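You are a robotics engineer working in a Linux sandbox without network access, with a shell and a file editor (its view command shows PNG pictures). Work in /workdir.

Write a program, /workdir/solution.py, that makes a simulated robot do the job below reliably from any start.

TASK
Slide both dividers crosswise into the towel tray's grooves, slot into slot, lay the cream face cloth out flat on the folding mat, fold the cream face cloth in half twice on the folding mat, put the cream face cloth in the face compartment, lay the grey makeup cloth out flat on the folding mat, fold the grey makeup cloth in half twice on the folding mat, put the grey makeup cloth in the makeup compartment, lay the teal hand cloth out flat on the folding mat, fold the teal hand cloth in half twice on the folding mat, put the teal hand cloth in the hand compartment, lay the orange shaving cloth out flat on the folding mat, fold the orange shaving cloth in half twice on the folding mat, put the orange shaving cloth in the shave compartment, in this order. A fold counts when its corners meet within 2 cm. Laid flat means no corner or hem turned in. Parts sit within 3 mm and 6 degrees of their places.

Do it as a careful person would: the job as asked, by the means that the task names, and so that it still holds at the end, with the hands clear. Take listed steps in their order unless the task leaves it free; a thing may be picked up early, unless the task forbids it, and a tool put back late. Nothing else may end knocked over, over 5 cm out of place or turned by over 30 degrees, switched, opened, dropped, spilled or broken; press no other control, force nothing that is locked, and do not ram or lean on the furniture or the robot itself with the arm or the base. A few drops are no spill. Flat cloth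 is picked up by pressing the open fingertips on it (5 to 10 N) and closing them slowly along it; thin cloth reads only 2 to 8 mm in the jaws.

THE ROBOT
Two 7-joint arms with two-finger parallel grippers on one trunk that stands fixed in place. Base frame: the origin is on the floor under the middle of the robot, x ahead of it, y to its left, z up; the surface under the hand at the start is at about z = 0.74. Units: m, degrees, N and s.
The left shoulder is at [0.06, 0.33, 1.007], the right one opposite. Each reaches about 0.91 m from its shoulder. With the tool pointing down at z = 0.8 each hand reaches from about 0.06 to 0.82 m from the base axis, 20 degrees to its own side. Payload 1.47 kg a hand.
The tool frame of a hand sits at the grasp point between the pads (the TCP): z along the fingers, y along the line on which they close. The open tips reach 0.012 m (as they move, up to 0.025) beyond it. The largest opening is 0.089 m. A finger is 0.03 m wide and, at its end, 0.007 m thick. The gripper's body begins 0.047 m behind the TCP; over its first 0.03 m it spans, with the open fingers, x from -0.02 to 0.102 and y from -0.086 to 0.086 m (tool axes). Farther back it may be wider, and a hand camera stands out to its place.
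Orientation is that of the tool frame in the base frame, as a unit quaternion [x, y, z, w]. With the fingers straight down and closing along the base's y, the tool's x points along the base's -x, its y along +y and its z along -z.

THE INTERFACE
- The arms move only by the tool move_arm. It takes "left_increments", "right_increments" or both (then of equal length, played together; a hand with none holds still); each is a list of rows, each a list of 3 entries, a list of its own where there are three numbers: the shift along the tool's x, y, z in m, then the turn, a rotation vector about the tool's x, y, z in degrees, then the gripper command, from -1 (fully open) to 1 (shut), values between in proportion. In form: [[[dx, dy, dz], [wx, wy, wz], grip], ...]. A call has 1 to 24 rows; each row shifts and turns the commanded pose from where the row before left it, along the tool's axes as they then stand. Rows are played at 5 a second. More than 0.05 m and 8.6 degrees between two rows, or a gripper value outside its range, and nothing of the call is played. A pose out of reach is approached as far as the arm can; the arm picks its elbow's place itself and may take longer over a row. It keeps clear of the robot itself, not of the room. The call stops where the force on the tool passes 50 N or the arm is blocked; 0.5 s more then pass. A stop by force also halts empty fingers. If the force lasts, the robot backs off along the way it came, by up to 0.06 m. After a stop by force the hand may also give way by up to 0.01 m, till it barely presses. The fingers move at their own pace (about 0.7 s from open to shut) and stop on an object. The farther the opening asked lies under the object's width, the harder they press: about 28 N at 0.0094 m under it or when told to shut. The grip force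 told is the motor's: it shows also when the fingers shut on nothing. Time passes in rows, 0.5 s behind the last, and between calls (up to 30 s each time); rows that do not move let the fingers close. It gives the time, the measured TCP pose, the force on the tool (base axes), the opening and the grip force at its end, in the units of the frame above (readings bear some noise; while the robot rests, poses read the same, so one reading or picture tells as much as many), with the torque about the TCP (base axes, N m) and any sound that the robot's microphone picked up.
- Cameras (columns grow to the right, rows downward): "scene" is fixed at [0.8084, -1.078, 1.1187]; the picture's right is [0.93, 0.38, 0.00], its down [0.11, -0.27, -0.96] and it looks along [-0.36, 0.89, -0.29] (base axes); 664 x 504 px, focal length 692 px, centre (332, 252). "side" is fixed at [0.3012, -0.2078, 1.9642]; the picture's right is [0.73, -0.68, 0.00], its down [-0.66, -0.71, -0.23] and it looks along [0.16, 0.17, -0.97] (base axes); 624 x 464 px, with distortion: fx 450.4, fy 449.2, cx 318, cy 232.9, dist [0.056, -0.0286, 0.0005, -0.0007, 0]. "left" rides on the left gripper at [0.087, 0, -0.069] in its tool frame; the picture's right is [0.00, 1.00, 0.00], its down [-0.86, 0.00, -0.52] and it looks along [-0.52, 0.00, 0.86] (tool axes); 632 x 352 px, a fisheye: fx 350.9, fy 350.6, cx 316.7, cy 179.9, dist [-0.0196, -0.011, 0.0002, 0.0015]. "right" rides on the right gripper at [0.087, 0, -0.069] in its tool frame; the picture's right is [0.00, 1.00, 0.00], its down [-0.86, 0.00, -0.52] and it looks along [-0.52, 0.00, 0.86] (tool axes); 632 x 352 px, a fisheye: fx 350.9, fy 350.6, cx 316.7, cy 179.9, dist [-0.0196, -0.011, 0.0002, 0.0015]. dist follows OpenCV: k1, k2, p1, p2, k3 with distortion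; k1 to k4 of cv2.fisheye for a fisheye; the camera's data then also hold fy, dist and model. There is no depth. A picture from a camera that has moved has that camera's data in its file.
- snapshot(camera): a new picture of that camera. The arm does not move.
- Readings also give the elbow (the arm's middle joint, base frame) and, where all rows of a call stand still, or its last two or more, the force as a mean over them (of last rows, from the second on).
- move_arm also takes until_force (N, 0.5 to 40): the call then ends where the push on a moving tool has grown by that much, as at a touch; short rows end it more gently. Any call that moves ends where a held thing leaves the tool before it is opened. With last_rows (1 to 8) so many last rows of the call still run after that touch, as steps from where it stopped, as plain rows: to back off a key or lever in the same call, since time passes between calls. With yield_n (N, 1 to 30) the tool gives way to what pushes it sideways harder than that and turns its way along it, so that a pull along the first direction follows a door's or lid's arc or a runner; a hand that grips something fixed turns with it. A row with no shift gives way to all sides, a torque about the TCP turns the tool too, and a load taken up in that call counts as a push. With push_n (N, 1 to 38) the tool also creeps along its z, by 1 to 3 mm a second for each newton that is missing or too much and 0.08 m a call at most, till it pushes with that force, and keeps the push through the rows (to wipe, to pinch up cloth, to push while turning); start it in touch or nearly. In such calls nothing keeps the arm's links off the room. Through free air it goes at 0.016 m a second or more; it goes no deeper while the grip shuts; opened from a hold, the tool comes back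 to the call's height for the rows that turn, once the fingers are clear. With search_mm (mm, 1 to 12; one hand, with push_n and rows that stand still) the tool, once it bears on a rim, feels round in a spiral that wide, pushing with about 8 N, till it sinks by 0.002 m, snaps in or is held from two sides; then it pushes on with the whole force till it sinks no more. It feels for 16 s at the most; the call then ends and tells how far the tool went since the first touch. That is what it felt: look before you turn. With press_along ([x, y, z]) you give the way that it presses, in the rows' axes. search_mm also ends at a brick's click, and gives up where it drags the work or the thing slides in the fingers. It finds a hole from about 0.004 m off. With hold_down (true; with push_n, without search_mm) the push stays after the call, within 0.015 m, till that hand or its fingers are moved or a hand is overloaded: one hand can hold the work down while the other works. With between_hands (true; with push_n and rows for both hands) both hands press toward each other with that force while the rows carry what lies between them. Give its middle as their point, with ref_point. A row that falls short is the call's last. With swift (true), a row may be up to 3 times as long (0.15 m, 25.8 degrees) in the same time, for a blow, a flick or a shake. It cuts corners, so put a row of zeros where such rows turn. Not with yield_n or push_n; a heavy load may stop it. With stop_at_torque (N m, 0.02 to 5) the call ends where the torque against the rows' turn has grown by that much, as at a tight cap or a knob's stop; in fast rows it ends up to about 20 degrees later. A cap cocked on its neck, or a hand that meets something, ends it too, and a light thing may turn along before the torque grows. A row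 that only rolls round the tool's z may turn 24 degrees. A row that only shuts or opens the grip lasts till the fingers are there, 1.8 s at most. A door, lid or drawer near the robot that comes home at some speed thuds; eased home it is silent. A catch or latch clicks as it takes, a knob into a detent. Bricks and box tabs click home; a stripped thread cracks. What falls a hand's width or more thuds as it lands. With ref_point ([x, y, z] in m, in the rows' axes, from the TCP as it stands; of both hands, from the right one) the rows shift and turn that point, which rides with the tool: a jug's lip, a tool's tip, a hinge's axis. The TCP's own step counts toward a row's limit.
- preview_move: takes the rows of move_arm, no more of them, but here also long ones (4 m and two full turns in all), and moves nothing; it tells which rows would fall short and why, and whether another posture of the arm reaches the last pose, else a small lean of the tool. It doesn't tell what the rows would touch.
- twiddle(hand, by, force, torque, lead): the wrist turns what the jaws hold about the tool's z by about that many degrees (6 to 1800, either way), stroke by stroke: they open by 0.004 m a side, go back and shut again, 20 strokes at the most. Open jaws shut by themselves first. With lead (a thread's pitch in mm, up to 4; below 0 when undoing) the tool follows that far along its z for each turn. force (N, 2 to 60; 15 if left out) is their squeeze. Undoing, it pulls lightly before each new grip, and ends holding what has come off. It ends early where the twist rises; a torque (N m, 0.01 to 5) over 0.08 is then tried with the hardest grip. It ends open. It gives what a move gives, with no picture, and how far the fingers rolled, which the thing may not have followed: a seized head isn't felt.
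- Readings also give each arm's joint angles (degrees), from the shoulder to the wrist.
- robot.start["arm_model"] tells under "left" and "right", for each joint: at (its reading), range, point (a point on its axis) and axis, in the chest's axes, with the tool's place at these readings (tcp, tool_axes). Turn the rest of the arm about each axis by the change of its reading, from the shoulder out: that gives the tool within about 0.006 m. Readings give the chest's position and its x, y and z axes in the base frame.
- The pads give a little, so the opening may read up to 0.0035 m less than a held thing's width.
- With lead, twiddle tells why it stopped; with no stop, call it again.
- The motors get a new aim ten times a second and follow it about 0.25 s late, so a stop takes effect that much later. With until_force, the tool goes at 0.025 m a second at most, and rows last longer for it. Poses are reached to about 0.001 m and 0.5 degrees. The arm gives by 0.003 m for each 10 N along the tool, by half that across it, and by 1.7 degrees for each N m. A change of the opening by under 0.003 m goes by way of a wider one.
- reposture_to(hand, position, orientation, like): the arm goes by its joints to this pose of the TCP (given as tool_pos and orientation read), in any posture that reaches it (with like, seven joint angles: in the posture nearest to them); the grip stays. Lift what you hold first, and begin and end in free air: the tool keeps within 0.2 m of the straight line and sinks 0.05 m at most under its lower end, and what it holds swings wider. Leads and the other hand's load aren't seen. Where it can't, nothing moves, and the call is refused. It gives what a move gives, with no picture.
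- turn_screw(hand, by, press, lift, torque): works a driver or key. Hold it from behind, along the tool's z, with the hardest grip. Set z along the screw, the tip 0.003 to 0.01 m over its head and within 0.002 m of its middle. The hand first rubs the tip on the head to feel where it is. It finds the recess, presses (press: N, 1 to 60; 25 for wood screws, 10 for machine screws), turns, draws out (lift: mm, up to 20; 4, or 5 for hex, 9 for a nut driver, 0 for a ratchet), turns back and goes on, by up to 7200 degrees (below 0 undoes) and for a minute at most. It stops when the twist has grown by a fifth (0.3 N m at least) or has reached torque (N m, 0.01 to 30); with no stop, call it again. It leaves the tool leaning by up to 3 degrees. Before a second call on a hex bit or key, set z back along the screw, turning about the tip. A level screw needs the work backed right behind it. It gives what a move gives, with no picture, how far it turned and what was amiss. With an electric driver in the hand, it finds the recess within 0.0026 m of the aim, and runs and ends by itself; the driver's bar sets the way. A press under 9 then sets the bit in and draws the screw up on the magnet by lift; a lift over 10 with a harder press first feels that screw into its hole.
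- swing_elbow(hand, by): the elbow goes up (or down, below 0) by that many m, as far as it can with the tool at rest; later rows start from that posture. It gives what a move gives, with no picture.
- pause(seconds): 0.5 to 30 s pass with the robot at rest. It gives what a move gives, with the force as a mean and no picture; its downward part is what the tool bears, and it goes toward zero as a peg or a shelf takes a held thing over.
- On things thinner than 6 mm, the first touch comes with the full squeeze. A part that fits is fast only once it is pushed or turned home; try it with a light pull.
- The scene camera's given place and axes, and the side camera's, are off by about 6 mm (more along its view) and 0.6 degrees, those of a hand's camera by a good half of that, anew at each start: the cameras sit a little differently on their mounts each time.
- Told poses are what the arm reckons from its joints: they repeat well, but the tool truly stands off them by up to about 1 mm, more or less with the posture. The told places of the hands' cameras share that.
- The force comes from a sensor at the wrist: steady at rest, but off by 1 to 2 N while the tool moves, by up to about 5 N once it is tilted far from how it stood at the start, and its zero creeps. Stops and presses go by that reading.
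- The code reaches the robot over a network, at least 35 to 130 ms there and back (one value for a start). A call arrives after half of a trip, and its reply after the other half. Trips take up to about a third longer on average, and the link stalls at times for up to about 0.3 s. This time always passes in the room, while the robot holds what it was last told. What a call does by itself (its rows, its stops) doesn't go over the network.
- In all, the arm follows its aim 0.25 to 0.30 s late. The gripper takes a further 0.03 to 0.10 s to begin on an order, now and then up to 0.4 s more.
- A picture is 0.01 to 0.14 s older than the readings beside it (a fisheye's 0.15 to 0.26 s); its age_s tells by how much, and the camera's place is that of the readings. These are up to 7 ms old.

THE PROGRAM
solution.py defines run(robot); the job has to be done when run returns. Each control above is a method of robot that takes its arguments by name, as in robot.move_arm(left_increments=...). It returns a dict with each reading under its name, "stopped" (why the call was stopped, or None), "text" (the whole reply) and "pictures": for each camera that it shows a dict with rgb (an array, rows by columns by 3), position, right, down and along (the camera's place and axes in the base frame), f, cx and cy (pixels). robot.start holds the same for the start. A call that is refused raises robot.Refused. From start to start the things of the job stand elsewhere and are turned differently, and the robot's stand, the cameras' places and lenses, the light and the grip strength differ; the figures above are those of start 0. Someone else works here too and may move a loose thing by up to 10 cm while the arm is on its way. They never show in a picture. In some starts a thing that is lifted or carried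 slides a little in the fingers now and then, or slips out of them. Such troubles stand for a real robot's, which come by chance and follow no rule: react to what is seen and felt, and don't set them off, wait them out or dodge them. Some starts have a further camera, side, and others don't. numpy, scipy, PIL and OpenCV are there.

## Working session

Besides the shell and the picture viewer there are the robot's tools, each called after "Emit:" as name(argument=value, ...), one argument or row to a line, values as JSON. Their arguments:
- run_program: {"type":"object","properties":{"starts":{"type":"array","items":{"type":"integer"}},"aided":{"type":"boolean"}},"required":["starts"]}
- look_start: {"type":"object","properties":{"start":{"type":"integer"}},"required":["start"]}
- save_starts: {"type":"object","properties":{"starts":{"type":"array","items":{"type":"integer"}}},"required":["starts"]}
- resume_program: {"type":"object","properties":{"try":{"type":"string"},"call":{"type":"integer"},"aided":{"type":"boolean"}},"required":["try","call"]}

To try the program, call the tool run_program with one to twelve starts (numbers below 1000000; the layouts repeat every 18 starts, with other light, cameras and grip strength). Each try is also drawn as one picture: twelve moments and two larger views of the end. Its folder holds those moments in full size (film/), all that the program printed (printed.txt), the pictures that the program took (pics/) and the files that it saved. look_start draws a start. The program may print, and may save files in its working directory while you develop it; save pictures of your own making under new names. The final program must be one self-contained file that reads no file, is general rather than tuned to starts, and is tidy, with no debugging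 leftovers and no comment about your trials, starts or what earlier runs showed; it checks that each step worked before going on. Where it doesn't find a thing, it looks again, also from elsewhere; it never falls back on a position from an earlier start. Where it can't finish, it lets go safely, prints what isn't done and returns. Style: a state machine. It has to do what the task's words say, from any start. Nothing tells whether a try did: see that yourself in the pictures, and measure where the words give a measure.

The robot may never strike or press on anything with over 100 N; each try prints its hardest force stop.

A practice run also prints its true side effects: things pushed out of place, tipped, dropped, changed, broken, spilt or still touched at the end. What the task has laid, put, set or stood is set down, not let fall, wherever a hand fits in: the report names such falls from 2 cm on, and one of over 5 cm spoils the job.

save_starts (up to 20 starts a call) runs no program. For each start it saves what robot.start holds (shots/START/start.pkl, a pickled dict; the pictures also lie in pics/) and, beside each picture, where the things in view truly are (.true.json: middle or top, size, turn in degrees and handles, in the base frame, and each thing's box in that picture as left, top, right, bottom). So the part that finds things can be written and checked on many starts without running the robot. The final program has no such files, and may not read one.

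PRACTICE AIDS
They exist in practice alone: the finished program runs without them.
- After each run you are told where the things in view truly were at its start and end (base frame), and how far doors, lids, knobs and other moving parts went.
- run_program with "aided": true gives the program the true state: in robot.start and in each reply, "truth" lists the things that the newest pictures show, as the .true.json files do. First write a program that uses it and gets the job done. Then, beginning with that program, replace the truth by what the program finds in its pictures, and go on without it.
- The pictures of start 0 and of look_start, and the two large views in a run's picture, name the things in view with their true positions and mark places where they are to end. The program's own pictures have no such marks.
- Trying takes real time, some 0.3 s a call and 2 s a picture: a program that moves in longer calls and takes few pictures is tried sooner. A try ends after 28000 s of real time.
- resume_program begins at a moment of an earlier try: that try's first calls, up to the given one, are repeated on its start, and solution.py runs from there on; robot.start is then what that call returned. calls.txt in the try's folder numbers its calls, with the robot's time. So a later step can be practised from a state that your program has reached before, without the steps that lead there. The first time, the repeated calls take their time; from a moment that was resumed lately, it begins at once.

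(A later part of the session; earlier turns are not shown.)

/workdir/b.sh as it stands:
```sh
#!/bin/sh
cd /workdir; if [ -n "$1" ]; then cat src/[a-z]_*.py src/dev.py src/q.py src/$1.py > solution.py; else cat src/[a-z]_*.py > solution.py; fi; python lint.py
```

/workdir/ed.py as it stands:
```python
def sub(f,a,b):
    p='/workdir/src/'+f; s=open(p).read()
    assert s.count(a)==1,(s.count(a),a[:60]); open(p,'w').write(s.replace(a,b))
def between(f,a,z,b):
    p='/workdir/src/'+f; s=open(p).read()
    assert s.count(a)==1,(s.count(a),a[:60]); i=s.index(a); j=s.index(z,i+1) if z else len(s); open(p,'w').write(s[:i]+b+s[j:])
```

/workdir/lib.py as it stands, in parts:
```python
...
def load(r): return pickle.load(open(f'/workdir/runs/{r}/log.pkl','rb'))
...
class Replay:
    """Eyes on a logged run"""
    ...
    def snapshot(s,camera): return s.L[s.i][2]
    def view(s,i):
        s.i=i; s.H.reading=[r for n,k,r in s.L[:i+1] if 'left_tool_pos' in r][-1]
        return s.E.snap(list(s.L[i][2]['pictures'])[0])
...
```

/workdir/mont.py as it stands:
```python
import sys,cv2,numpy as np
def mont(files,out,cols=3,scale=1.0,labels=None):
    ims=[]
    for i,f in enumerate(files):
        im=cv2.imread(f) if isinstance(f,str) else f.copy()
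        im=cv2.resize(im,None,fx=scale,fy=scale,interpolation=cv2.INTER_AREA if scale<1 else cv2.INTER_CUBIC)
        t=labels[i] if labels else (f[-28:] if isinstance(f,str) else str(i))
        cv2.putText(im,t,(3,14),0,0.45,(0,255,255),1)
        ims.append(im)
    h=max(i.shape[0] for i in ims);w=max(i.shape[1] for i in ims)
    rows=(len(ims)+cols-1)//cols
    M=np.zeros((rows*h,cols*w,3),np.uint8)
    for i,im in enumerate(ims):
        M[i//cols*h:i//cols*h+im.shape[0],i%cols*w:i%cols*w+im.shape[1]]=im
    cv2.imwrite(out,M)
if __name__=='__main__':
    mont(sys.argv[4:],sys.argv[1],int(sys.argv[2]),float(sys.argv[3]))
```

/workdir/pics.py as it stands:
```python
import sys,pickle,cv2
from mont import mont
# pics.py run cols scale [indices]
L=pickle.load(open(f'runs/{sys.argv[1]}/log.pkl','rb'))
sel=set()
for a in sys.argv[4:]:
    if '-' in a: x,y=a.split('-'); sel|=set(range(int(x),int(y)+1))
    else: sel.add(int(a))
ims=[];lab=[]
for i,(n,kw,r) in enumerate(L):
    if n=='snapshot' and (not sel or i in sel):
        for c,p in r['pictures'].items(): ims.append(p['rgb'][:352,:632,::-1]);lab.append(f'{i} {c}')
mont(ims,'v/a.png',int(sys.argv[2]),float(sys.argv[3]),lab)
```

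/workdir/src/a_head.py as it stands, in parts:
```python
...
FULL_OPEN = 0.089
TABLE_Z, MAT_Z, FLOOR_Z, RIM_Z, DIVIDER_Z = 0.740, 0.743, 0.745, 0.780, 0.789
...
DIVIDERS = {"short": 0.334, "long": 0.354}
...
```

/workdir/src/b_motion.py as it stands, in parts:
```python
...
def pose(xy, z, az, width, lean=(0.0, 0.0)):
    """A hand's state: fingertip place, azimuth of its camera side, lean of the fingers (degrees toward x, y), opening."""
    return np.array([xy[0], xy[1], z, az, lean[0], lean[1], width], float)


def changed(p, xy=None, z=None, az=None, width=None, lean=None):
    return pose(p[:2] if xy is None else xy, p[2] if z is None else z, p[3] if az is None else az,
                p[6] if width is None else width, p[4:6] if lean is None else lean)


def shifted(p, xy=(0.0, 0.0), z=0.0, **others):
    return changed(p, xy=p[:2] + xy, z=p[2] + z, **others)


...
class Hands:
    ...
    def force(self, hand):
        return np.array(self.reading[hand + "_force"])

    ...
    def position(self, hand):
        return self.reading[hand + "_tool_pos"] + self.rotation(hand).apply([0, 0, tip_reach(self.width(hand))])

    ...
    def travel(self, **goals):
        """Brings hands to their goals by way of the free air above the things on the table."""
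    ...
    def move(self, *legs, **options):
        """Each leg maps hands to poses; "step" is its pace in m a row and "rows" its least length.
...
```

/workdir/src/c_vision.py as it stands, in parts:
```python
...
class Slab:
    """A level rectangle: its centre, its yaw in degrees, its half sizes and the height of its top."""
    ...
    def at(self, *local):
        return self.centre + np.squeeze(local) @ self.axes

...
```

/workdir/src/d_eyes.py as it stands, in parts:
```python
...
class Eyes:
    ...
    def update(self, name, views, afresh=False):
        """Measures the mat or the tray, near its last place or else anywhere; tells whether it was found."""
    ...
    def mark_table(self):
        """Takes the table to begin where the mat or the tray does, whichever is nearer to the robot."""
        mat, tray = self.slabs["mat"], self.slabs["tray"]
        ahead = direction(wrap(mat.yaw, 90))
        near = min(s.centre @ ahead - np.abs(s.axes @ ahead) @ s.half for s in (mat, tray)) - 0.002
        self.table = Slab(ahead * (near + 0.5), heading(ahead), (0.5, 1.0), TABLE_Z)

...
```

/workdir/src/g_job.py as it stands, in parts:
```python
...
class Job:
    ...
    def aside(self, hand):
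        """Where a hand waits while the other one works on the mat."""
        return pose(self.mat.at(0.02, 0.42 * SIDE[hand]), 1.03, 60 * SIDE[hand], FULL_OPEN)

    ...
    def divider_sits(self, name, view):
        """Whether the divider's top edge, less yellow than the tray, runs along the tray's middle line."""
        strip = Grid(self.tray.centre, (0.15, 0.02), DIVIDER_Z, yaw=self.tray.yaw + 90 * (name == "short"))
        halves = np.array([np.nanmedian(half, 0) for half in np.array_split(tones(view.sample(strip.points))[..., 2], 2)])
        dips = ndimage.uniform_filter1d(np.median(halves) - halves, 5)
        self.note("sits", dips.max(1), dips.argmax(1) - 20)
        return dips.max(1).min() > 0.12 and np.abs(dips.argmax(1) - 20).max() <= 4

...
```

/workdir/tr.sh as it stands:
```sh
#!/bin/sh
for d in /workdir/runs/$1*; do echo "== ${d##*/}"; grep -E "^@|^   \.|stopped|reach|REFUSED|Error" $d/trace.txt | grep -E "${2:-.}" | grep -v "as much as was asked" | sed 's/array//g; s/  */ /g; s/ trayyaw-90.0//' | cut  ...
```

```bash
cd /workdir; python - <<'E'
from ed import *
sub('g_job.py','np.median(halves) - halves','np.percentile(halves, 70, axis=1)[:, None] - halves')
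sub('g_job.py','dips.max(1).min() > 0.12','dips.max(1).min() > 0.06')
E
./b.sh x1; python - <<'E'
from lib import *
class J(Job):
    def __init__(s,R): s.eyes=R.E
    def note(s,*a): print(a[1:],end=' ')
for run,ii in (('017_start2009',(38,59)),('017_start2006',(38,59)),('017_start2001',(38,))):
    R=Replay(run)
    for i in ii:
        v=R.view(i); R.E.update('tray',[v]); print([bool(J(R).divider_sits(n,v)) for n in DIVIDERS])
E
```

```text
built ok 1354 lines
(array([0.308, 0.302], dtype=float32), array([0, 0])) (array([0.007, 0.043], dtype=float32), array([-20, -20])) [True, False]
(array([0.312, 0.281], dtype=float32), array([0, 0])) (array([0.289, 0.194], dtype=float32), array([1, 1])) [True, True]
(array([0.294, 0.276], dtype=float32), array([0, 0])) (array([0.006, 0.039], dtype=float32), array([  9, -20])) [True, False]
(array([0.279, 0.276], dtype=float32), array([-1, -1])) (array([0.269, 0.182], dtype=float32), array([1, 0])) [True, True]
(array([0.299, 0.221], dtype=float32), array([1, 1])) (array([0.006, 0.043], dtype=float32), array([ -1, -20])) [True, False]
```

```bash
cd /workdir; sed -i 's/dips.max(1).min() > 0.06/dips.max(1).min() > 0.09/' src/g_job.py; ./b.sh x1
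```

```text
built ok 1354 lines
```

Emit:
run_program(
  starts=[2001,3010,3014],
  aided=true,
)

```text
start 2001: the program ran to its end; ended at 207 s after 116 calls; force stops 0; side effects: none; picture: runs/018_start2001/film.png
truly, at the start (base frame, m): short tray divider middle [0.645, -0.42, 0.766], turned -90.0 degrees; long tray divider middle [0.685, -0.42, 0.766], turned -90.0 degrees; cream face cloth middle [0.333, 0.323, 0.76], its own corners [[0.261, 0.267, 0.743], [0.354, 0.254, 0.744], [0.418, 0.27, 0.743], [0.292, 0.444, 0.748]], 37% lying open; folding mat top [0.365, 0.0, 0.743], turned -90.0 degrees; face compartment top [0.339, -0.305, 0.745], turned -90.0 degrees; grey makeup cloth middle [0.664, 0.337, 0.76], its own corners [[0.716, 0.264, 0.743], [0.734, 0.365, 0.744], [0.717, 0.422, 0.743], [0.546, 0.297, 0.748]], 36% lying open; makeup compartment top [0.339, -0.476, 0.745], turned -90.0 degrees; teal hand cloth middle [0.641, 0.128, 0.759], its own corners [[0.639, 0.209, 0.75], [0.695, 0.124, 0.743], [0.509, 0.09, 0.747], [0.723, 0.044, 0.746]], 37% lying open; hand compartment top [0.52, -0.305, 0.745], turned -90.0 degrees; orange shaving cloth middle [0.596, -0.111, 0.759], its own corners [[0.535, -0.031, 0.743], [0.551, -0.126, 0.743], [0.55, -0.201, 0.745], [0.722, -0.068, 0.749]], 39% lying open; shave compartment top [0.52, -0.476, 0.745], turned -90.0 degrees; bamboo towel tray middle [0.43, -0.39, 0.76], turned -90.0 degrees
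truly, at the end (base frame, m): short tray divider middle [0.434, -0.399, 0.767], turned -90.0 degrees; long tray divider middle [0.434, -0.399, 0.767], turned 0.0 degrees; cream face cloth middle [0.342, -0.319, 0.76], its own corners [[0.281, -0.265, 0.765], [0.285, -0.242, 0.748], [0.276, -0.265, 0.75], [0.284, -0.277, 0.748]], 28% lying open; folding mat top [0.365, 0.0, 0.743], turned -90.0 degrees; face compartment top [0.343, -0.314, 0.745], turned -90.0 degrees; grey makeup cloth middle [0.664, 0.337, 0.76], its own corners [[0.716, 0.264, 0.743], [0.734, 0.365, 0.744], [0.717, 0.422, 0.743], [0.546, 0.297, 0.748]], 36% lying open; makeup compartment top [0.343, -0.485, 0.745], turned -90.0 degrees; teal hand cloth middle [0.641, 0.128, 0.759], its own corners [[0.639, 0.209, 0.75], [0.695, 0.124, 0.743], [0.509, 0.09, 0.747], [0.723, 0.044, 0.746]], 37% lying open; hand compartment top [0.524, -0.313, 0.745], turned -90.0 degrees; orange shaving cloth middle [0.596, -0.111, 0.759], its own corners [[0.535, -0.031, 0.743], [0.551, -0.126, 0.743], [0.55, -0.201, 0.745], [0.722, -0.068, 0.749]], 39% lying open; shave compartment top [0.524, -0.484, 0.745], turned -90.0 degrees; bamboo towel tray middle [0.433, -0.399, 0.76], turned -90.0 degrees
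wall 356 began 17:02:34

start 3010: the program ran to its end; ended at 220 s after 119 calls; force stops 0; side effects: none; picture: runs/018_start3010/film.png
truly, at the start (base frame, m): short tray divider middle [0.645, -0.42, 0.766], turned -90.0 degrees; long tray divider middle [0.685, -0.42, 0.766], turned -90.0 degrees; cream face cloth middle [0.323, 0.295, 0.76], its own corners [[0.255, 0.229, 0.743], [0.34, 0.251, 0.743], [0.408, 0.245, 0.746], [0.283, 0.416, 0.748]], 37% lying open; folding mat top [0.365, 0.0, 0.743], turned -90.0 degrees; face compartment top [0.339, -0.305, 0.745], turned -90.0 degrees; grey makeup cloth middle [0.625, 0.327, 0.76], its own corners [[0.678, 0.252, 0.743], [0.662, 0.342, 0.743], [0.661, 0.418, 0.743], [0.51, 0.281, 0.748]], 36% lying open; makeup compartment top [0.339, -0.476, 0.745], turned -90.0 degrees; teal hand cloth middle [0.622, 0.113, 0.758], its own corners [[0.626, 0.202, 0.749], [0.677, 0.11, 0.743], [0.49, 0.065, 0.746], [0.702, 0.032, 0.745]], 37% lying open; hand compartment top [0.52, -0.305, 0.745], turned -90.0 degrees; orange shaving cloth middle [0.596, -0.111, 0.759], its own corners [[0.535, -0.031, 0.743], [0.551, -0.126, 0.743], [0.55, -0.201, 0.745], [0.722, -0.068, 0.749]], 39% lying open; shave compartment top [0.52, -0.476, 0.745], turned -90.0 degrees; bamboo towel tray middle [0.43, -0.39, 0.76], turned -90.0 degrees
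truly, at the end (base frame, m): short tray divider middle [0.438, -0.395, 0.767], turned -90.0 degrees; long tray divider middle [0.438, -0.394, 0.767], turned 0.0 degrees; cream face cloth middle [0.348, -0.318, 0.759], its own corners [[0.292, -0.258, 0.761], [0.292, -0.24, 0.748], [0.284, -0.262, 0.75], [0.294, -0.274, 0.748]], 28% lying open; folding mat top [0.365, 0.0, 0.743], turned -90.0 degrees; face compartment top [0.346, -0.31, 0.745], turned -90.0 degrees; grey makeup cloth middle [0.625, 0.327, 0.76], its own corners [[0.678, 0.252, 0.743], [0.662, 0.342, 0.743], [0.661, 0.418, 0.743], [0.51, 0.281, 0.748]], 36% lying open; makeup compartment top [0.347, -0.481, 0.745], turned -90.0 degrees; teal hand cloth middle [0.622, 0.113, 0.758], its own corners [[0.626, 0.202, 0.749], [0.677, 0.11, 0.743], [0.49, 0.065, 0.746], [0.702, 0.032, 0.745]], 37% lying open; hand compartment top [0.527, -0.309, 0.745], turned -90.0 degrees; orange shaving cloth middle [0.596, -0.111, 0.759], its own corners [[0.535, -0.031, 0.743], [0.551, -0.126, 0.743], [0.55, -0.201, 0.745], [0.722, -0.068, 0.749]], 39% lying open; shave compartment top [0.528, -0.48, 0.745], turned -90.0 degrees; bamboo towel tray middle [0.437, -0.395, 0.76], turned -90.0 degrees
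wall 400 began 17:02:31

start 3014: the program ran to its end; ended at 208 s after 116 calls; force stops 0; side effects: none; picture: runs/018_start3014/film.png
truly, at the start (base frame, m): short tray divider middle [0.745, -0.37, 0.766], turned -90.0 degrees; long tray divider middle [0.785, -0.37, 0.766], turned -90.0 degrees; cream face cloth middle [0.424, 0.329, 0.76], its own corners [[0.344, 0.283, 0.743], [0.433, 0.289, 0.743], [0.507, 0.273, 0.743], [0.39, 0.455, 0.749]], 38% lying open; folding mat top [0.465, 0.05, 0.743], turned -90.0 degrees; face compartment top [0.439, -0.255, 0.745], turned -90.0 degrees; grey makeup cloth middle [0.754, 0.41, 0.76], its own corners [[0.81, 0.337, 0.743], [0.792, 0.43, 0.742], [0.795, 0.499, 0.746], [0.633, 0.362, 0.749]], 37% lying open; makeup compartment top [0.439, -0.426, 0.745], turned -90.0 degrees; teal hand cloth middle [0.738, 0.182, 0.764], its own corners [[0.815, 0.28, 0.745], [0.811, 0.2, 0.743], [0.629, 0.15, 0.743], [0.691, 0.246, 0.743]], 26% lying open; hand compartment top [0.62, -0.255, 0.745], turned -90.0 degrees; orange shaving cloth middle [0.696, -0.061, 0.759], its own corners [[0.635, 0.019, 0.743], [0.651, -0.076, 0.743], [0.65, -0.151, 0.745], [0.822, -0.018, 0.749]], 39% lying open; shave compartment top [0.62, -0.426, 0.745], turned -90.0 degrees; bamboo towel tray middle [0.53, -0.34, 0.76], turned -90.0 degrees
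truly, at the end (base frame, m): short tray divider middle [0.534, -0.347, 0.767], turned -90.0 degrees; long tray divider middle [0.535, -0.347, 0.767], turned 0.0 degrees; cream face cloth middle [0.449, -0.264, 0.76], its own corners [[0.386, -0.206, 0.748], [0.395, -0.189, 0.75], [0.392, -0.22, 0.772], [0.42, -0.25, 0.748]], 27% lying open; folding mat top [0.465, 0.05, 0.743], turned -90.0 degrees; face compartment top [0.443, -0.262, 0.745], turned -90.0 degrees; grey makeup cloth middle [0.754, 0.41, 0.76], its own corners [[0.81, 0.337, 0.743], [0.792, 0.43, 0.742], [0.795, 0.499, 0.746], [0.633, 0.362, 0.749]], 37% lying open; makeup compartment top [0.443, -0.433, 0.745], turned -90.0 degrees; teal hand cloth middle [0.738, 0.182, 0.764], its own corners [[0.815, 0.28, 0.745], [0.811, 0.2, 0.743], [0.629, 0.15, 0.743], [0.691, 0.246, 0.743]], 26% lying open; hand compartment top [0.624, -0.262, 0.745], turned -90.0 degrees; orange shaving cloth middle [0.696, -0.061, 0.759], its own corners [[0.635, 0.019, 0.743], [0.651, -0.076, 0.743], [0.65, -0.151, 0.745], [0.822, -0.018, 0.749]], 39% lying open; shave compartment top [0.624, -0.433, 0.745], turned -90.0 degrees; bamboo towel tray middle [0.534, -0.347, 0.76], turned -90.0 degrees
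wall 360 began 17:02:32
```

```bash
cd /workdir; ./tr.sh 018 . 200
```

```text
== 018_start2001
@17 t=22 short SURVEY -> TAKE_DIVIDER [215.5 -29.5 -1.5] yaw-90.0 tilt0
 . cal (([ 0. , -0.8]), -0.13) (([-0.6, -1.4]), -0.02)
@26 t=40 short TAKE_DIVIDER -> INSERT_DIVIDER [214.5 -29.5 75.5] yaw-90.0 tilt0
 . dip True [-0.03 0.06 0.05] | [-0.5 -0.5 34.5] yaw-90.0 tilt5
 . level [-0.4 2. 0.2] [-0.09 0.1 -0.05] | [ 0.5 -0.5 19.5] yaw-90.0 tilt0
 . down 0.0017 [0. 0.5 1. ] | [ 0.5 -1.5 -0.5] yaw-90.0 tilt0
@32 t=53 short INSERT_DIVIDER -> SEAT_DIVIDER [ 0.5 -1.5 -0.5] yaw-90.0 tilt0
 . seat [0.001 0.0012] | [ 0.5 -1.5 -0.5] yaw-90.0 tilt0
 . sits [0.288 0.217] [0 0] | [ 0.5 -1.5 -0.5] yaw-90.0 tilt0
@38 t=64 short SEAT_DIVIDER -> TAKE_DIVIDER [ 0.5 -1.5 -0.5] yaw-90.0 tilt0
@47 t=75 long TAKE_DIVIDER -> INSERT_DIVIDER [256.5 -23.5 75.5] yaw-90.0 tilt0
 . dip True [ 0.02 -0.04 -0.01] | [-0.5 -0.5 31.5] yaw0.0 tilt6
 . level [-0.3 -1.8 -0.5] [-0.03 0.06 0.03] | [ 1.5 0.5 16.5] yaw0.0 tilt1
 . down 0.0057 [-0.1 -0.8 1.1] | [0.5 0.5 0.5] yaw0.0 tilt0
@53 t=89 long INSERT_DIVIDER -> SEAT_DIVIDER [ 0.5 0.5 -0.5] yaw0.0 tilt0
 . seat [0.001 0.001] | [ 0.5 0.5 -0.5] yaw0.0 tilt0
 . sits [0.2771 0.214 ] [1 1] | [ 0.5 0.5 -0.5] yaw0.0 tilt0
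@59 t=99 long SEAT_DIVIDER -> FIND_CLOTH [ 0.5 0.5 -0.5] yaw0.0 tilt0
@61 t=102 cream FIND_CLOTH -> DRAW_OUT [[-104,267,0],[-11,254,1],[53,270,0],[-73,444,5]] open0.37 top52 d[66,94,157,180,200,215]
 . corner left [0.2908 0.4447] 0.89 [0. 0.] | [[-104,267,0],[-11,254,1],[53,270,0],[-73,444,5]] open0.37 top52 d[66,94,157,180,200,215]
 . pinch 0.0032 | [[-105,267,0],[-11,254,1],[59,276,0],[-72,447,4]] open0.36 top52 d[73,95,164,183,202,215]
@67 t=118 cream DRAW_OUT -> OPEN_UP [[-9,38,3],[-13,-86,10],[8,64,3],[-27,260,24]] open0.53 top38 d[31,124,152,200,224,347]
 . hem [ 0.3531 -0.086 ] 92 0.085 0.12 0.325 | [[-9,38,3],[-13,-86,10],[8,64,3],[-27,260,24]] open0.53 top38 d[31,124,152,200,224,347]
 . pinch 0.0063 | [[-9,38,3],[-17,-81,11],[8,64,3],[-27,260,24]] open0.51 top38 d[31,120,147,200,224,341]
@74 t=135 cream OPEN_UP -> INSPECT [[-56,-44,9],[96,-158,3],[-94,1,7],[93,154,22]] open0.54 top31 d[59,190,242,248,248,313]
 . rect [[0.096, 0.143], [-0.09, -0.0], [0.094, -0.169], [0.119, -0.148]] [0.234 0.25 0.033 0.292] inf 0.0347 | 
 . edge 0.5 [([ 0.272 , -0.0006]), ([ 0.4604, -0.1728])] | 
@77 t=138 cream INSPECT -> SPREAD [[-56,-44,9],[96,-158,3],[-94,1,7],[93,154,22]] open0.54 top31 d[59,190,242,248,248,313]
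 . pinch 0.004 0.0067 | [[-55,-47,20],[94,-153,2],[-84,6,1],[83,155,22]] open0.51 top31 d[63,184,225,239,245,309]
@82 t=154 cream SPREAD -> INSPECT [[-122,-141,3],[127,-124,14],[118,124,10],[-138,118,5]] open0.99 top14 d[248,250,256,260,358,359]
 . rect [[0.115, 0.124], [-0.141, 0.114], [-0.125, -0.139], [0.125, -0.125]] [0.257 0.254 0.25 0.25 ] 0.0072 0.0644 | 
@85 t=157 cream INSPECT -> FOLD_ONCE [[-122,-141,3],[127,-124,14],[118,124,10],[-138,118,5]] open0.99 top14 d[248,250,256,260,358,359]
 . pinch 0.004 0.004 | [[-119,-139,3],[128,-120,3],[111,121,2],[-126,118,5]] open0.96 top14 d[237,242,248,257,347,348]
 . held | [[-119,-139,3],[-86,-126,10],[-113,115,10],[-127,118,3]] open0.47 top21 d[16,36,243,248,254,257]
 . rect [[-0.014, 0.119], [-0.145, 0.114], [-0.129, -0.139], [-0.001, -0.131]] [0.13 0.253 0.128 0.251] 0.0069 0.033 | 
@93 t=170 cream FOLD_ONCE -> FOLD_AGAIN [[-119,-139,3],[-126,-135,25],[-142,114,14],[-128,118,3]] open0.51 top25 d[18,23,250,254,254,257]
 . scoop 0.0088 | [[-115,-124,4],[-122,-136,20],[-143,111,14],[-128,118,3]] open0.49 top23 d[20,21,237,242,248,255]
 . held | [[-125,90,27],[-136,99,43],[-143,111,11],[-129,118,4]] open0.26 top57 d[17,21,32,35,36,44]
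 . rect [[-0.015, 0.117], [-0.147, 0.119], [-0.137, -0.012], [-0.006, -0.003]] [0.132 0.131 0.132 0.12 ] 0.0079 0.0168 | 
@102 t=184 cream FOLD_AGAIN -> STOW [[-128,95,25],[-141,120,18],[-144,111,8],[-128,118,4]] open0.26 top48 d[14,18,19,28,29,31]
 . scoop 0.0107 | [[-128,94,24],[-141,119,19],[-144,110,9],[-128,118,4]] open0.25 top47 d[14,19,20,27,29,31]
 . hang | [[-83,-274,104],[-86,-280,69],[-91,-290,70],[-81,-306,62]] open0.1 top203 d[11,20,27,36,38,53]
 . held | [[-84,-274,22],[-83,-250,5],[-90,-272,7],[-82,-284,5]] open0.25 top45 d[15,16,20,23,29,34]
@114 t=204 cream STOW -> REVIEW [[-84,-265,22],[-80,-242,5],[-89,-265,7],[-81,-277,5]] open0.28 top41 d[15,16,21,25,29,35]
@114 t=204 REVIEW -> DONE 
== 018_start3010
@17 t=24 short SURVEY -> TAKE_DIVIDER [215.5 -29.5 -1.5] yaw-90.0 tilt0
 . cal (([-0.7, 1.2]), 0.07) (([0. , 0.9]), 0.12)
@26 t=42 short TAKE_DIVIDER -> INSERT_DIVIDER [215.5 -29.5 74.5] yaw-90.0 tilt0
 . dip True [-0.01 -0.02 0.01] | [ 0.5 0.5 35.5] yaw-90.0 tilt5
 . level [-0.1 0.2 -0.2] [ 0.03 -0.02 -0.03] | [ 0.5 -0.5 20.5] yaw-90.0 tilt0
 . down 0.0013 [-1.4 0.6 5.4] | [ 0.5 -0.5 -0.5] yaw-90.0 tilt0
@32 t=55 short INSERT_DIVIDER -> SEAT_DIVIDER [ 0.5 -0.5 -0.5] yaw-90.0 tilt0
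 . seat [0.001 0.0011] | [ 0.5 -0.5 -0.5] yaw-90.0 tilt0
 . sits [0.2934 0.2351] [0 0] | [ 0.5 -0.5 -0.5] yaw-90.0 tilt0
@38 t=67 short SEAT_DIVIDER -> TAKE_DIVIDER [ 0.5 -0.5 -0.5] yaw-90.0 tilt0
@47 t=79 long TAKE_DIVIDER -> INSERT_DIVIDER [255.5 -25.5 75.5] yaw-90.0 tilt0
 . dip True [ 0. -0.01 -0.03] | [ 2.5 1.5 36.5] yaw0.0 tilt5
 . level [-0.6 -0.3 -0.5] [ 0.01 0.01 -0.02] | [ 1.5 1.5 22.5] yaw0.0 tilt0
 . down 0.0013 [-0.7 0.1 3.8] | [ 1.5 1.5 -0.5] yaw0.0 tilt0
@53 t=94 long INSERT_DIVIDER -> SEAT_DIVIDER [ 1.5 1.5 -0.5] yaw0.0 tilt0
 . seat [0.0007 0.001 ] | [ 1.5 1.5 -0.5] yaw0.0 tilt0
 . sits [0.2802 0.1968] [1 0] | [ 1.5 1.5 -0.5] yaw0.0 tilt0
@59 t=104 long SEAT_DIVIDER -> FIND_CLOTH [ 1.5 1.5 -0.5] yaw0.0 tilt0
@61 t=107 cream FIND_CLOTH -> DRAW_OUT [[-110,229,0],[-25,251,0],[43,245,3],[-82,416,5]] open0.37 top51 d[68,88,154,175,189,212]
 . corner left [0.2808 0.4196] 0.85 [0. 0.] | [[-110,229,0],[-25,251,0],[43,245,3],[-82,416,5]] open0.37 top51 d[68,88,154,175,189,212]
 . pinch 0.0032 | [[-110,229,0],[-26,251,0],[49,254,0],[-85,417,4]] open0.37 top48 d[75,87,161,176,190,211]
@67 t=123 cream DRAW_OUT -> OPEN_UP [[33,25,5],[-55,-86,11],[33,41,3],[-22,266,30]] open0.49 top36 d[16,142,155,233,248,354]
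 . hem [ 0.3099 -0.0845] 91 0.051 0.052 0.328 | [[33,25,5],[-55,-86,11],[33,41,3],[-22,266,30]] open0.49 top36 d[16,142,155,233,248,354]
#70 move t=126.6 w=3 r=7 swift=True R[0.311,-0.0452,0.9135] F[0.0,-0.1,-0.1] w0.0353 g0.1 {'right hand out of reach, approached as far as the arm can': "row 3 (row 3: the arm would meet the robot's bo
 . pinch 0.0067 | [[33,25,5],[-52,-78,17],[33,41,3],[-22,266,30]] open0.47 top36 d[16,134,147,233,248,346]
@77 t=146 cream OPEN_UP -> INSPECT [[-23,-67,13],[89,-189,3],[-83,-10,8],[102,153,18]] open0.58 top34 d[83,166,247,248,253,343]
 . rect [[0.095, 0.142], [-0.088, -0.01], [0.094, -0.188], [0.134, -0.154]] [0.239 0.255 0.053 0.299] 0.0122 0.0374 | 
 . edge 0.75 [([ 0.2825, -0.0074]), ([ 0.4563, -0.1886])] | 
@80 t=149 cream INSPECT -> SPREAD [[-23,-67,13],[89,-189,3],[-83,-10,8],[102,153,18]] open0.58 top34 d[83,166,247,248,253,343]
 . pinch 0.0057 0.0067 | [[-23,-67,13],[94,-184,2],[-73,-4,1],[93,153,16]] open0.55 top30 d[81,166,229,246,249,337]
@85 t=164 cream SPREAD -> INSPECT [[-134,-128,5],[119,-127,12],[120,125,9],[-137,129,5]] open1.0 top12 d[252,253,257,257,359,362]
 . rect [[0.117, 0.126], [-0.139, 0.127], [-0.135, -0.128], [0.121, -0.123]] [0.256 0.255 0.256 0.249] 0.0045 0.0651 | 
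@88 t=168 cream INSPECT -> FOLD_ONCE [[-134,-128,5],[119,-127,12],[120,125,9],[-137,129,5]] open1.0 top12 d[252,253,257,257,359,362]
 . pinch 0.0063 0.0063 | [[-127,-128,5],[120,-123,3],[108,124,2],[-129,129,5]] open0.96 top12 d[237,247,247,257,345,354]
 . held | [[-128,-128,3],[-99,-123,13],[-113,124,8],[-130,129,4]] open0.48 top20 d[18,31,247,252,254,257]
 . rect [[-0.012, 0.126], [-0.139, 0.126], [-0.143, -0.128], [-0.013, -0.125]] [0.127 0.254 0.131 0.252] 0.0064 0.0331 | 
@96 t=181 cream FOLD_ONCE -> FOLD_AGAIN [[-127,-129,3],[-143,-128,14],[-140,123,15],[-130,129,4]] open0.51 top21 d[16,19,251,253,258,258]
 . scoop 0.0092 | [[-119,-111,10],[-135,-124,20],[-140,123,15],[-130,129,4]] open0.48 top22 d[16,23,235,240,247,254]
 . held | [[-115,107,26],[-129,110,45],[-140,123,14],[-130,129,4]] open0.26 top52 d[15,24,32,35,35,45]
 . rect [[-0.013, 0.124], [-0.143, 0.132], [-0.141, 0.0], [-0.01, 0.003]] [0.13 0.132 0.131 0.121] 0.0062 0.0167 | 
@105 t=196 cream FOLD_AGAIN -> STOW [[-124,113,21],[-138,133,20],[-141,123,11],[-130,129,3]] open0.26 top45 d[14,15,19,22,24,25]
 . scoop 0.0107 | [[-127,108,21],[-138,133,19],[-141,123,10],[-130,129,3]] open0.25 top43 d[14,14,18,23,27,28]
 . hang | [[-77,-270,104],[-77,-275,67],[-83,-283,70],[-74,-297,62]] open0.1 top203 d[10,18,23,37,37,50]
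 . held | [[-74,-265,18],[-76,-247,5],[-83,-268,8],[-72,-279,5]] open0.25 top47 d[14,16,19,22,22,32]
@117 t=217 cream STOW -> REVIEW [[-73,-258,18],[-73,-240,5],[-81,-262,7],[-71,-274,5]] open0.28 top39 d[14,16,21,22,23,34]
@117 t=217 REVIEW -> DONE 
== 018_start3014
@17 t=22 short SURVEY -> TAKE_DIVIDER [215.5 -29.5 -1.5] yaw-90.0 tilt0
 . cal (([-1. , -0.2]), -0.01) (([-0.6, -0.7]), 0.1)
@26 t=40 short TAKE_DIVIDER -> INSERT_DIVIDER [212.5 -29.5 74.5] yaw-90.0 tilt0
 . dip True [0. 0. 0.11] | [-0.5 0.5 34.5] yaw-90.0 tilt5
 . level [ 0.3 1.9 -1.2] [0.14 0.01 0.03] | [ 0.5 -1.5 20.5] yaw-90.0 tilt0
 . down 0.0013 [-2.3 0.1 5.6] | [ 0.5 -1.5 -0.5] yaw-90.0 tilt0
@32 t=54 short INSERT_DIVIDER -> SEAT_DIVIDER [ 0.5 -1.5 -0.5] yaw-90.0 tilt0
 . seat [0.0013 0.0013] | [ 0.5 -1.5 -0.5] yaw-90.0 tilt0
 . sits [0.297 0.2719] [0 0] | [ 0.5 -1.5 -0.5] yaw-90.0 tilt0
@38 t=65 short SEAT_DIVIDER -> TAKE_DIVIDER [ 0.5 -1.5 -0.5] yaw-90.0 tilt0
@47 t=76 long TAKE_DIVIDER -> INSERT_DIVIDER [255.5 -25.5 74.5] yaw-90.0 tilt3
 . dip True [-0.08 -0.11 0.12] | [-0.5 -2.5 35.5] yaw0.0 tilt5
 . level [ 0.2 0.5 -0.1] [-0.11 0.01 0.01] | [ 0.5 0.5 20.5] yaw0.0 tilt0
 . down 0.0013 [-0.2 0.4 -0.2] | [0.5 0.5 0.5] yaw0.0 tilt0
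@53 t=91 long INSERT_DIVIDER -> SEAT_DIVIDER [ 0.5 0.5 -0.5] yaw0.0 tilt0
 . seat [0.0013 0.0012] | [ 1.5 0.5 -0.5] yaw0.0 tilt0
 . sits [0.2595 0.1564] [1 0] | [ 1.5 0.5 -0.5] yaw0.0 tilt0
@59 t=102 long SEAT_DIVIDER -> FIND_CLOTH [ 1.5 0.5 -0.5] yaw0.0 tilt0
@61 t=104 cream FIND_CLOTH -> DRAW_OUT [[-121,233,0],[-32,239,0],[42,223,0],[-75,405,6]] open0.38 top52 d[76,89,163,172,178,216]
 . corner left [0.3869 0.4571] 0.84 [0. 0.] | [[-121,233,0],[-32,239,0],[42,223,0],[-75,405,6]] open0.38 top52 d[76,89,163,172,178,216]
 . pinch 0.0029 | [[-121,233,0],[-32,239,1],[49,228,0],[-76,410,1]] open0.36 top52 d[82,89,170,177,183,221]
@67 t=119 cream DRAW_OUT -> OPEN_UP [[17,31,15],[-22,-94,12],[44,37,3],[-25,261,16]] open0.52 top32 d[30,131,147,234,235,355]
 . hem [ 0.4422 -0.0434] 96 0.12 0.089 0.333 | [[17,31,14],[-22,-94,12],[44,37,3],[-25,260,16]] open0.52 top32 d[30,131,147,233,234,354]
 . pinch 0.004 | [[17,30,16],[-7,-86,16],[44,37,3],[-25,260,16]] open0.49 top32 d[31,118,134,234,234,346]
@74 t=136 cream OPEN_UP -> INSPECT [[-93,1,3],[71,-192,10],[-44,-45,3],[96,158,10]] open0.57 top25 d[67,187,246,247,253,351]
 . rect [[0.093, 0.153], [-0.095, 0.003], [0.07, -0.193], [0.102, -0.163]] [0.241 0.257 0.043 0.316] 0.0124 0.0366 | 
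 . edge 0.79 [([0.3727, 0.0514]), ([ 0.5353, -0.1436])] | 
@77 t=139 cream INSPECT -> SPREAD [[-93,1,3],[71,-192,10],[-44,-45,3],[96,158,10]] open0.57 top25 d[67,187,246,247,253,351]
 . pinch 0.004 0.0045 | [[-82,8,2],[82,-182,3],[-45,-45,3],[93,157,12]] open0.54 top24 d[65,187,230,245,251,339]
@82 t=154 cream SPREAD -> INSPECT [[118,126,10],[118,-125,7],[-139,-122,3],[-138,136,3]] open0.99 top10 d[251,256,257,258,357,366]
 . rect [[0.116, 0.126], [-0.142, 0.134], [-0.142, -0.12], [0.113, -0.122]] [0.258 0.254 0.254 0.248] 0.0047 0.0649 | 
@85 t=157 cream INSPECT -> FOLD_ONCE [[118,126,10],[118,-125,7],[-139,-122,3],[-138,136,3]] open0.99 top10 d[251,256,257,258,357,366]
 . pinch 0.0061 0.0045 | [[109,124,2],[115,-121,3],[-128,-122,3],[-130,135,3]] open0.96 top13 d[239,243,245,257,342,354]
 . held | [[-115,131,9],[-107,-118,11],[-129,-122,3],[-131,135,3]] open0.46 top20 d[18,24,249,253,254,257]
 . rect [[-0.014, 0.131], [-0.144, 0.133], [-0.146, -0.122], [-0.014, -0.122]] [0.13 0.255 0.131 0.253] 0.0056 0.0337 | 
@93 t=171 cream FOLD_ONCE -> FOLD_AGAIN [[-143,132,13],[-142,-122,18],[-129,-122,3],[-131,135,3]] open0.49 top18 d[16,20,254,255,257,258]
 . scoop 0.0099 | [[-143,131,13],[-136,-119,23],[-124,-109,6],[-131,135,3]] open0.48 top23 d[16,23,241,244,250,255]
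 . held | [[-144,131,10],[-140,121,38],[-126,108,22],[-131,135,3]] open0.26 top45 d[15,25,30,32,33,39]
 . rect [[-0.015, 0.129], [-0.15, 0.135], [-0.146, 0.003], [-0.014, 0.009]] [0.135 0.132 0.133 0.12 ] 0.0087 0.017 | 
@102 t=186 cream FOLD_AGAIN -> STOW [[-144,132,9],[-143,137,16],[-127,110,21],[-131,135,3]] open0.26 top47 d[9,15,18,30,31,32]
 . scoop 0.0109 | [[-144,131,9],[-143,135,16],[-127,109,21],[-131,135,3]] open0.24 top46 d[8,15,18,30,31,32]
 . hang | [[-63,-307,68],[-68,-274,69],[-69,-271,108],[-37,-324,60]] open0.12 top207 d[32,33,39,54,60,78]
 . held | [[-79,-264,5],[-71,-246,9],[-72,-277,32],[-45,-304,5]] open0.24 top53 d[20,31,39,47,52,64]
@114 t=206 cream STOW -> REVIEW [[-79,-256,5],[-70,-239,7],[-73,-270,29],[-45,-300,5]] open0.27 top51 d[19,28,38,48,56,66]
@114 t=206 REVIEW -> DONE 
```

```bash
cd /workdir; python pics.py 018_start3010 3 0.75 87-117
```

```text
(no output)
```

View /workdir/v/a.png

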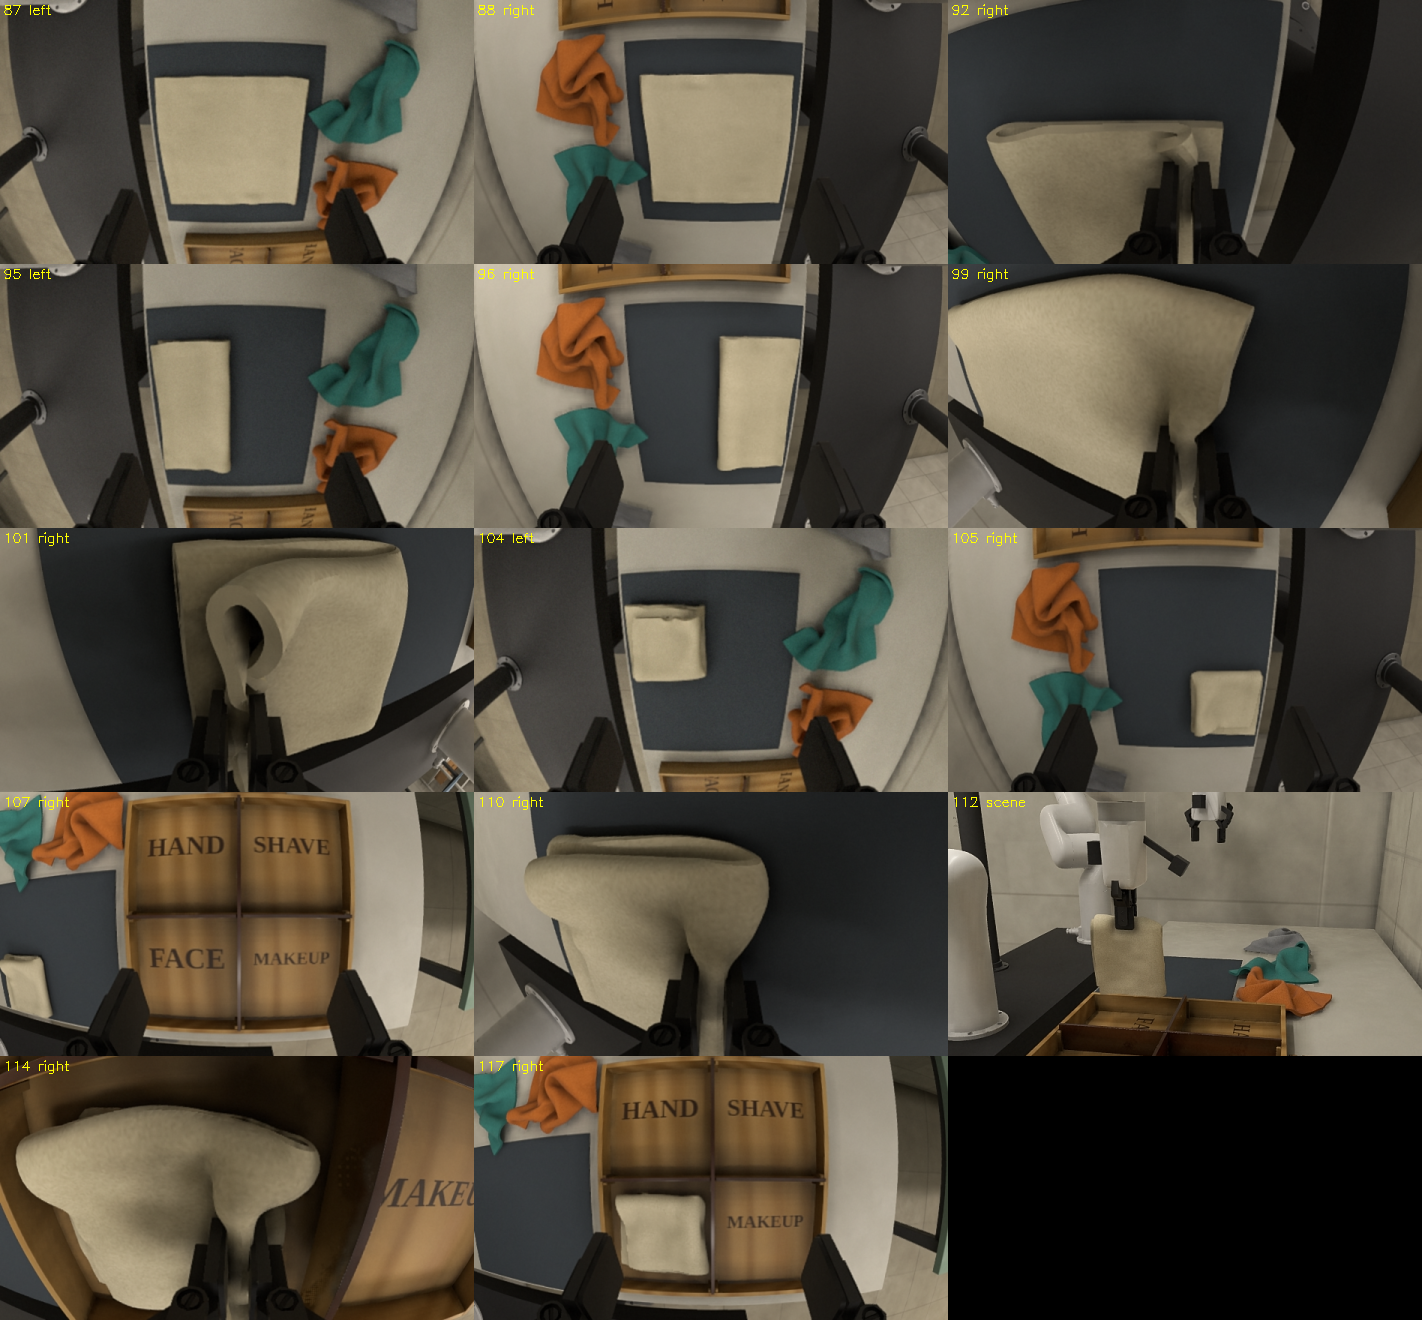

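```bash
cd /workdir; cat >> src/q.py <<'E'
def restore(s,run):
    d=pickle.load(open(f'/workdir/runs/{run}/eyes.pkl','rb')); E=s.eyes; E.white,E.mount=d['white'],d['mount']; E.slabs={k:Slab(*v) for k,v in d['slabs'].items()}; E.mark_table()
    s.quarters={'face':np.array([-1,1]),'makeup':np.array([-1,-1]),'hand':np.array([1,1]),'shave':np.array([1,-1])}
E
cat > src/x2.py <<'E'
class Exp(Dev):
    def run(s):
        restore(s,'018_start3010'); s.todo=['cream']; H=s.hands; M=s.mat
        s.note('begin')
        def press(x,y,az,w,F,slide=(0,0),back=0.0):
            p=pose(M.at(x,y),MAT_Z+.06,az,w)
            H.move(dict(right=p,rows=2),dict(right=changed(p,z=MAT_Z+.03),step=.015))
            H.move(dict(right=changed(p,z=MAT_Z+.004),step=.003),until_force=F)
            z=H.position('right')[2]-MAT_Z; f=H.force('right')
            if any(slide):
                H.move(dict(right=shifted(H.at['right'],z=back)),dict(right=shifted(H.at['right'],slide,back),step=.003)); s.note(' slid',H.force('right'))
            else: H.move(dict(right=shifted(H.at['right'],z=-.003),rows=5))
            H.move(dict(right=changed(H.at['right'],z=MAT_Z+.06),step=.015),dict(right=changed(H.at['right'],z=MAT_Z+.06),rows=2))
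            s.note('press',x,y,slide,z,f)
        H.travel(left=s.aside('left'),right=pose(M.at(-.08,.05),.85,0,0))
        press(-.095,.075,0,0,2,(-.004,.008))
        press(-.095,.075,0,0,2,(-.004,.008),.002)
        s.robot.snapshot(camera='right')
        press(-.075,.015,90,.06,10)
        press(-.028,.075,0,.06,10)
        press(-.125,.112,0,0,10)
        press(-.095,.075,0,0,4,(-.004,.008))
        H.travel(right=pose(M.at(-.08,.09),.83,90,FULL_OPEN)); s.robot.snapshot(camera='right')
        s.robot.pause(seconds=5); s.note('rest')
E
./b.sh x2
```

```text
built ok 1378 lines
```

Emit:
resume_program(
  try="018_start3010",
  call=105,
  aided=true,
)

```text
start 3010: the program ran to its end; ended at 254 s after 29 calls; force stops 0; side effects: none; picture: runs/019_start3010/film.png
truly, at the start (base frame, m): short tray divider middle [0.645, -0.42, 0.766], turned -90.0 degrees; long tray divider middle [0.685, -0.42, 0.766], turned -90.0 degrees; cream face cloth middle [0.323, 0.295, 0.76], its own corners [[0.255, 0.229, 0.743], [0.34, 0.251, 0.743], [0.408, 0.245, 0.746], [0.283, 0.416, 0.748]], 37% lying open; folding mat top [0.365, 0.0, 0.743], turned -90.0 degrees; face compartment top [0.339, -0.305, 0.745], turned -90.0 degrees; grey makeup cloth middle [0.625, 0.327, 0.76], its own corners [[0.678, 0.252, 0.743], [0.662, 0.342, 0.743], [0.661, 0.418, 0.743], [0.51, 0.281, 0.748]], 36% lying open; makeup compartment top [0.339, -0.476, 0.745], turned -90.0 degrees; teal hand cloth middle [0.622, 0.113, 0.758], its own corners [[0.626, 0.202, 0.749], [0.677, 0.11, 0.743], [0.49, 0.065, 0.746], [0.702, 0.032, 0.745]], 37% lying open; hand compartment top [0.52, -0.305, 0.745], turned -90.0 degrees; orange shaving cloth middle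 [0.596, -0.111, 0.759], its own corners [[0.535, -0.031, 0.743], [0.551, -0.126, 0.743], [0.55, -0.201, 0.745], [0.722, -0.068, 0.749]], 39% lying open; shave compartment top [0.52, -0.476, 0.745], turned -90.0 degrees; bamboo towel tray middle [0.43, -0.39, 0.76], turned -90.0 degrees
truly, at the end (base frame, m): short tray divider middle [0.438, -0.395, 0.767], turned -90.0 degrees; long tray divider middle [0.438, -0.394, 0.767], turned 0.0 degrees; cream face cloth middle [0.289, 0.068, 0.755], its own corners [[0.228, 0.122, 0.764], [0.226, 0.138, 0.761], [0.223, 0.125, 0.752], [0.235, 0.129, 0.746]], 28% lying open; folding mat top [0.365, 0.0, 0.743], turned -90.0 degrees; face compartment top [0.346, -0.31, 0.745], turned -90.0 degrees; grey makeup cloth middle [0.625, 0.327, 0.76], its own corners [[0.678, 0.252, 0.743], [0.662, 0.342, 0.743], [0.661, 0.418, 0.743], [0.51, 0.281, 0.748]], 36% lying open; makeup compartment top [0.347, -0.481, 0.745], turned -90.0 degrees; teal hand cloth middle [0.622, 0.113, 0.758], its own corners [[0.626, 0.202, 0.749], [0.677, 0.11, 0.743], [0.49, 0.065, 0.746], [0.702, 0.032, 0.745]], 37% lying open; hand compartment top [0.527, -0.309, 0.745], turned -90.0 degrees; orange shaving cloth middle [0.596, -0.111, 0.759], its own corners [[0.535, -0.031, 0.743], [0.551, -0.126, 0.743], [0.55, -0.201, 0.745], [0.722, -0.068, 0.749]], 39% lying open; shave compartment top [0.528, -0.48, 0.745], turned -90.0 degrees
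wall 95 began 17:19:36
```

```bash
cd /workdir; ./tr.sh 019 . 200; python pics.py 019_start3010 2 1.0
```

```text
== 019_start3010
 . begin | [[-124,113,21],[-138,133,20],[-141,123,11],[-130,129,3]] open0.26 top45 d[14,15,19,22,24,25]
 . slid [ 0.7 -1.3 1.4] | [[-128,115,26],[-138,134,20],[-141,124,12],[-130,129,4]] open0.27 top41 d[13,14,19,21,22,26]
 . press -0.095 0.075 (-0.004, 0.008) 0.0157 [-0.6 0. 1.3] | [[-130,116,22],[-138,134,19],[-141,124,10],[-129,129,3]] open0.27 top43 d[14,15,18,19,20,23]
 . slid [ 0.5 -1.3 0.9] | [[-132,121,23],[-138,136,19],[-142,125,10],[-130,129,3]] open0.27 top39 d[14,15,17,17,19,22]
 . press -0.095 0.075 (-0.004, 0.008) 0.0143 [-0.2 -0.7 2.2] | [[-133,119,22],[-138,135,18],[-142,124,10],[-130,129,3]] open0.27 top42 d[14,15,16,17,18,22]
#14 move t=221.3 w=3 r=6 R[0.2894,0.0163,0.7996] F[-0.2,0.0,-0.3] w0.0596 g0.1 stopped in row 4 (right hand): the held thing left the tool; the commanded pose is now the {'stopped in row 4 (right hand
 . press -0.075 0.015 (0, 0) 0.0145 [ 0.3 -0.7 2.8] | [[-134,115,22],[-139,134,19],[-141,125,10],[-129,129,3]] open0.27 top42 d[13,14,17,20,20,24]
 . press -0.028 0.075 (0, 0) 0.0151 [-0.4 -0.1 4.4] | [[-134,115,21],[-138,135,18],[-142,124,10],[-130,129,3]] open0.27 top34 d[14,15,16,18,21,23]
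 . press -0.125 0.112 (0, 0) 0.0119 [-1. -2.2 4.4] | [[-134,116,21],[-138,135,18],[-142,125,9],[-130,129,3]] open0.27 top34 d[14,14,17,18,20,23]
 . slid [ 1.3 -2.7 2.4] | [[-136,121,24],[-139,138,19],[-142,126,10],[-130,129,3]] open0.27 top31 d[14,15,16,18,20,23]
 . press -0.095 0.075 (-0.004, 0.008) 0.0136 [-1.4 -1.4 2.7] | [[-137,122,21],[-139,138,18],[-142,125,9],[-130,129,3]] open0.28 top32 d[13,14,16,16,20,21]
 . rest | [[-137,122,21],[-139,138,18],[-142,125,9],[-130,129,3]] open0.28 top32 d[13,14,16,16,20,21]
```

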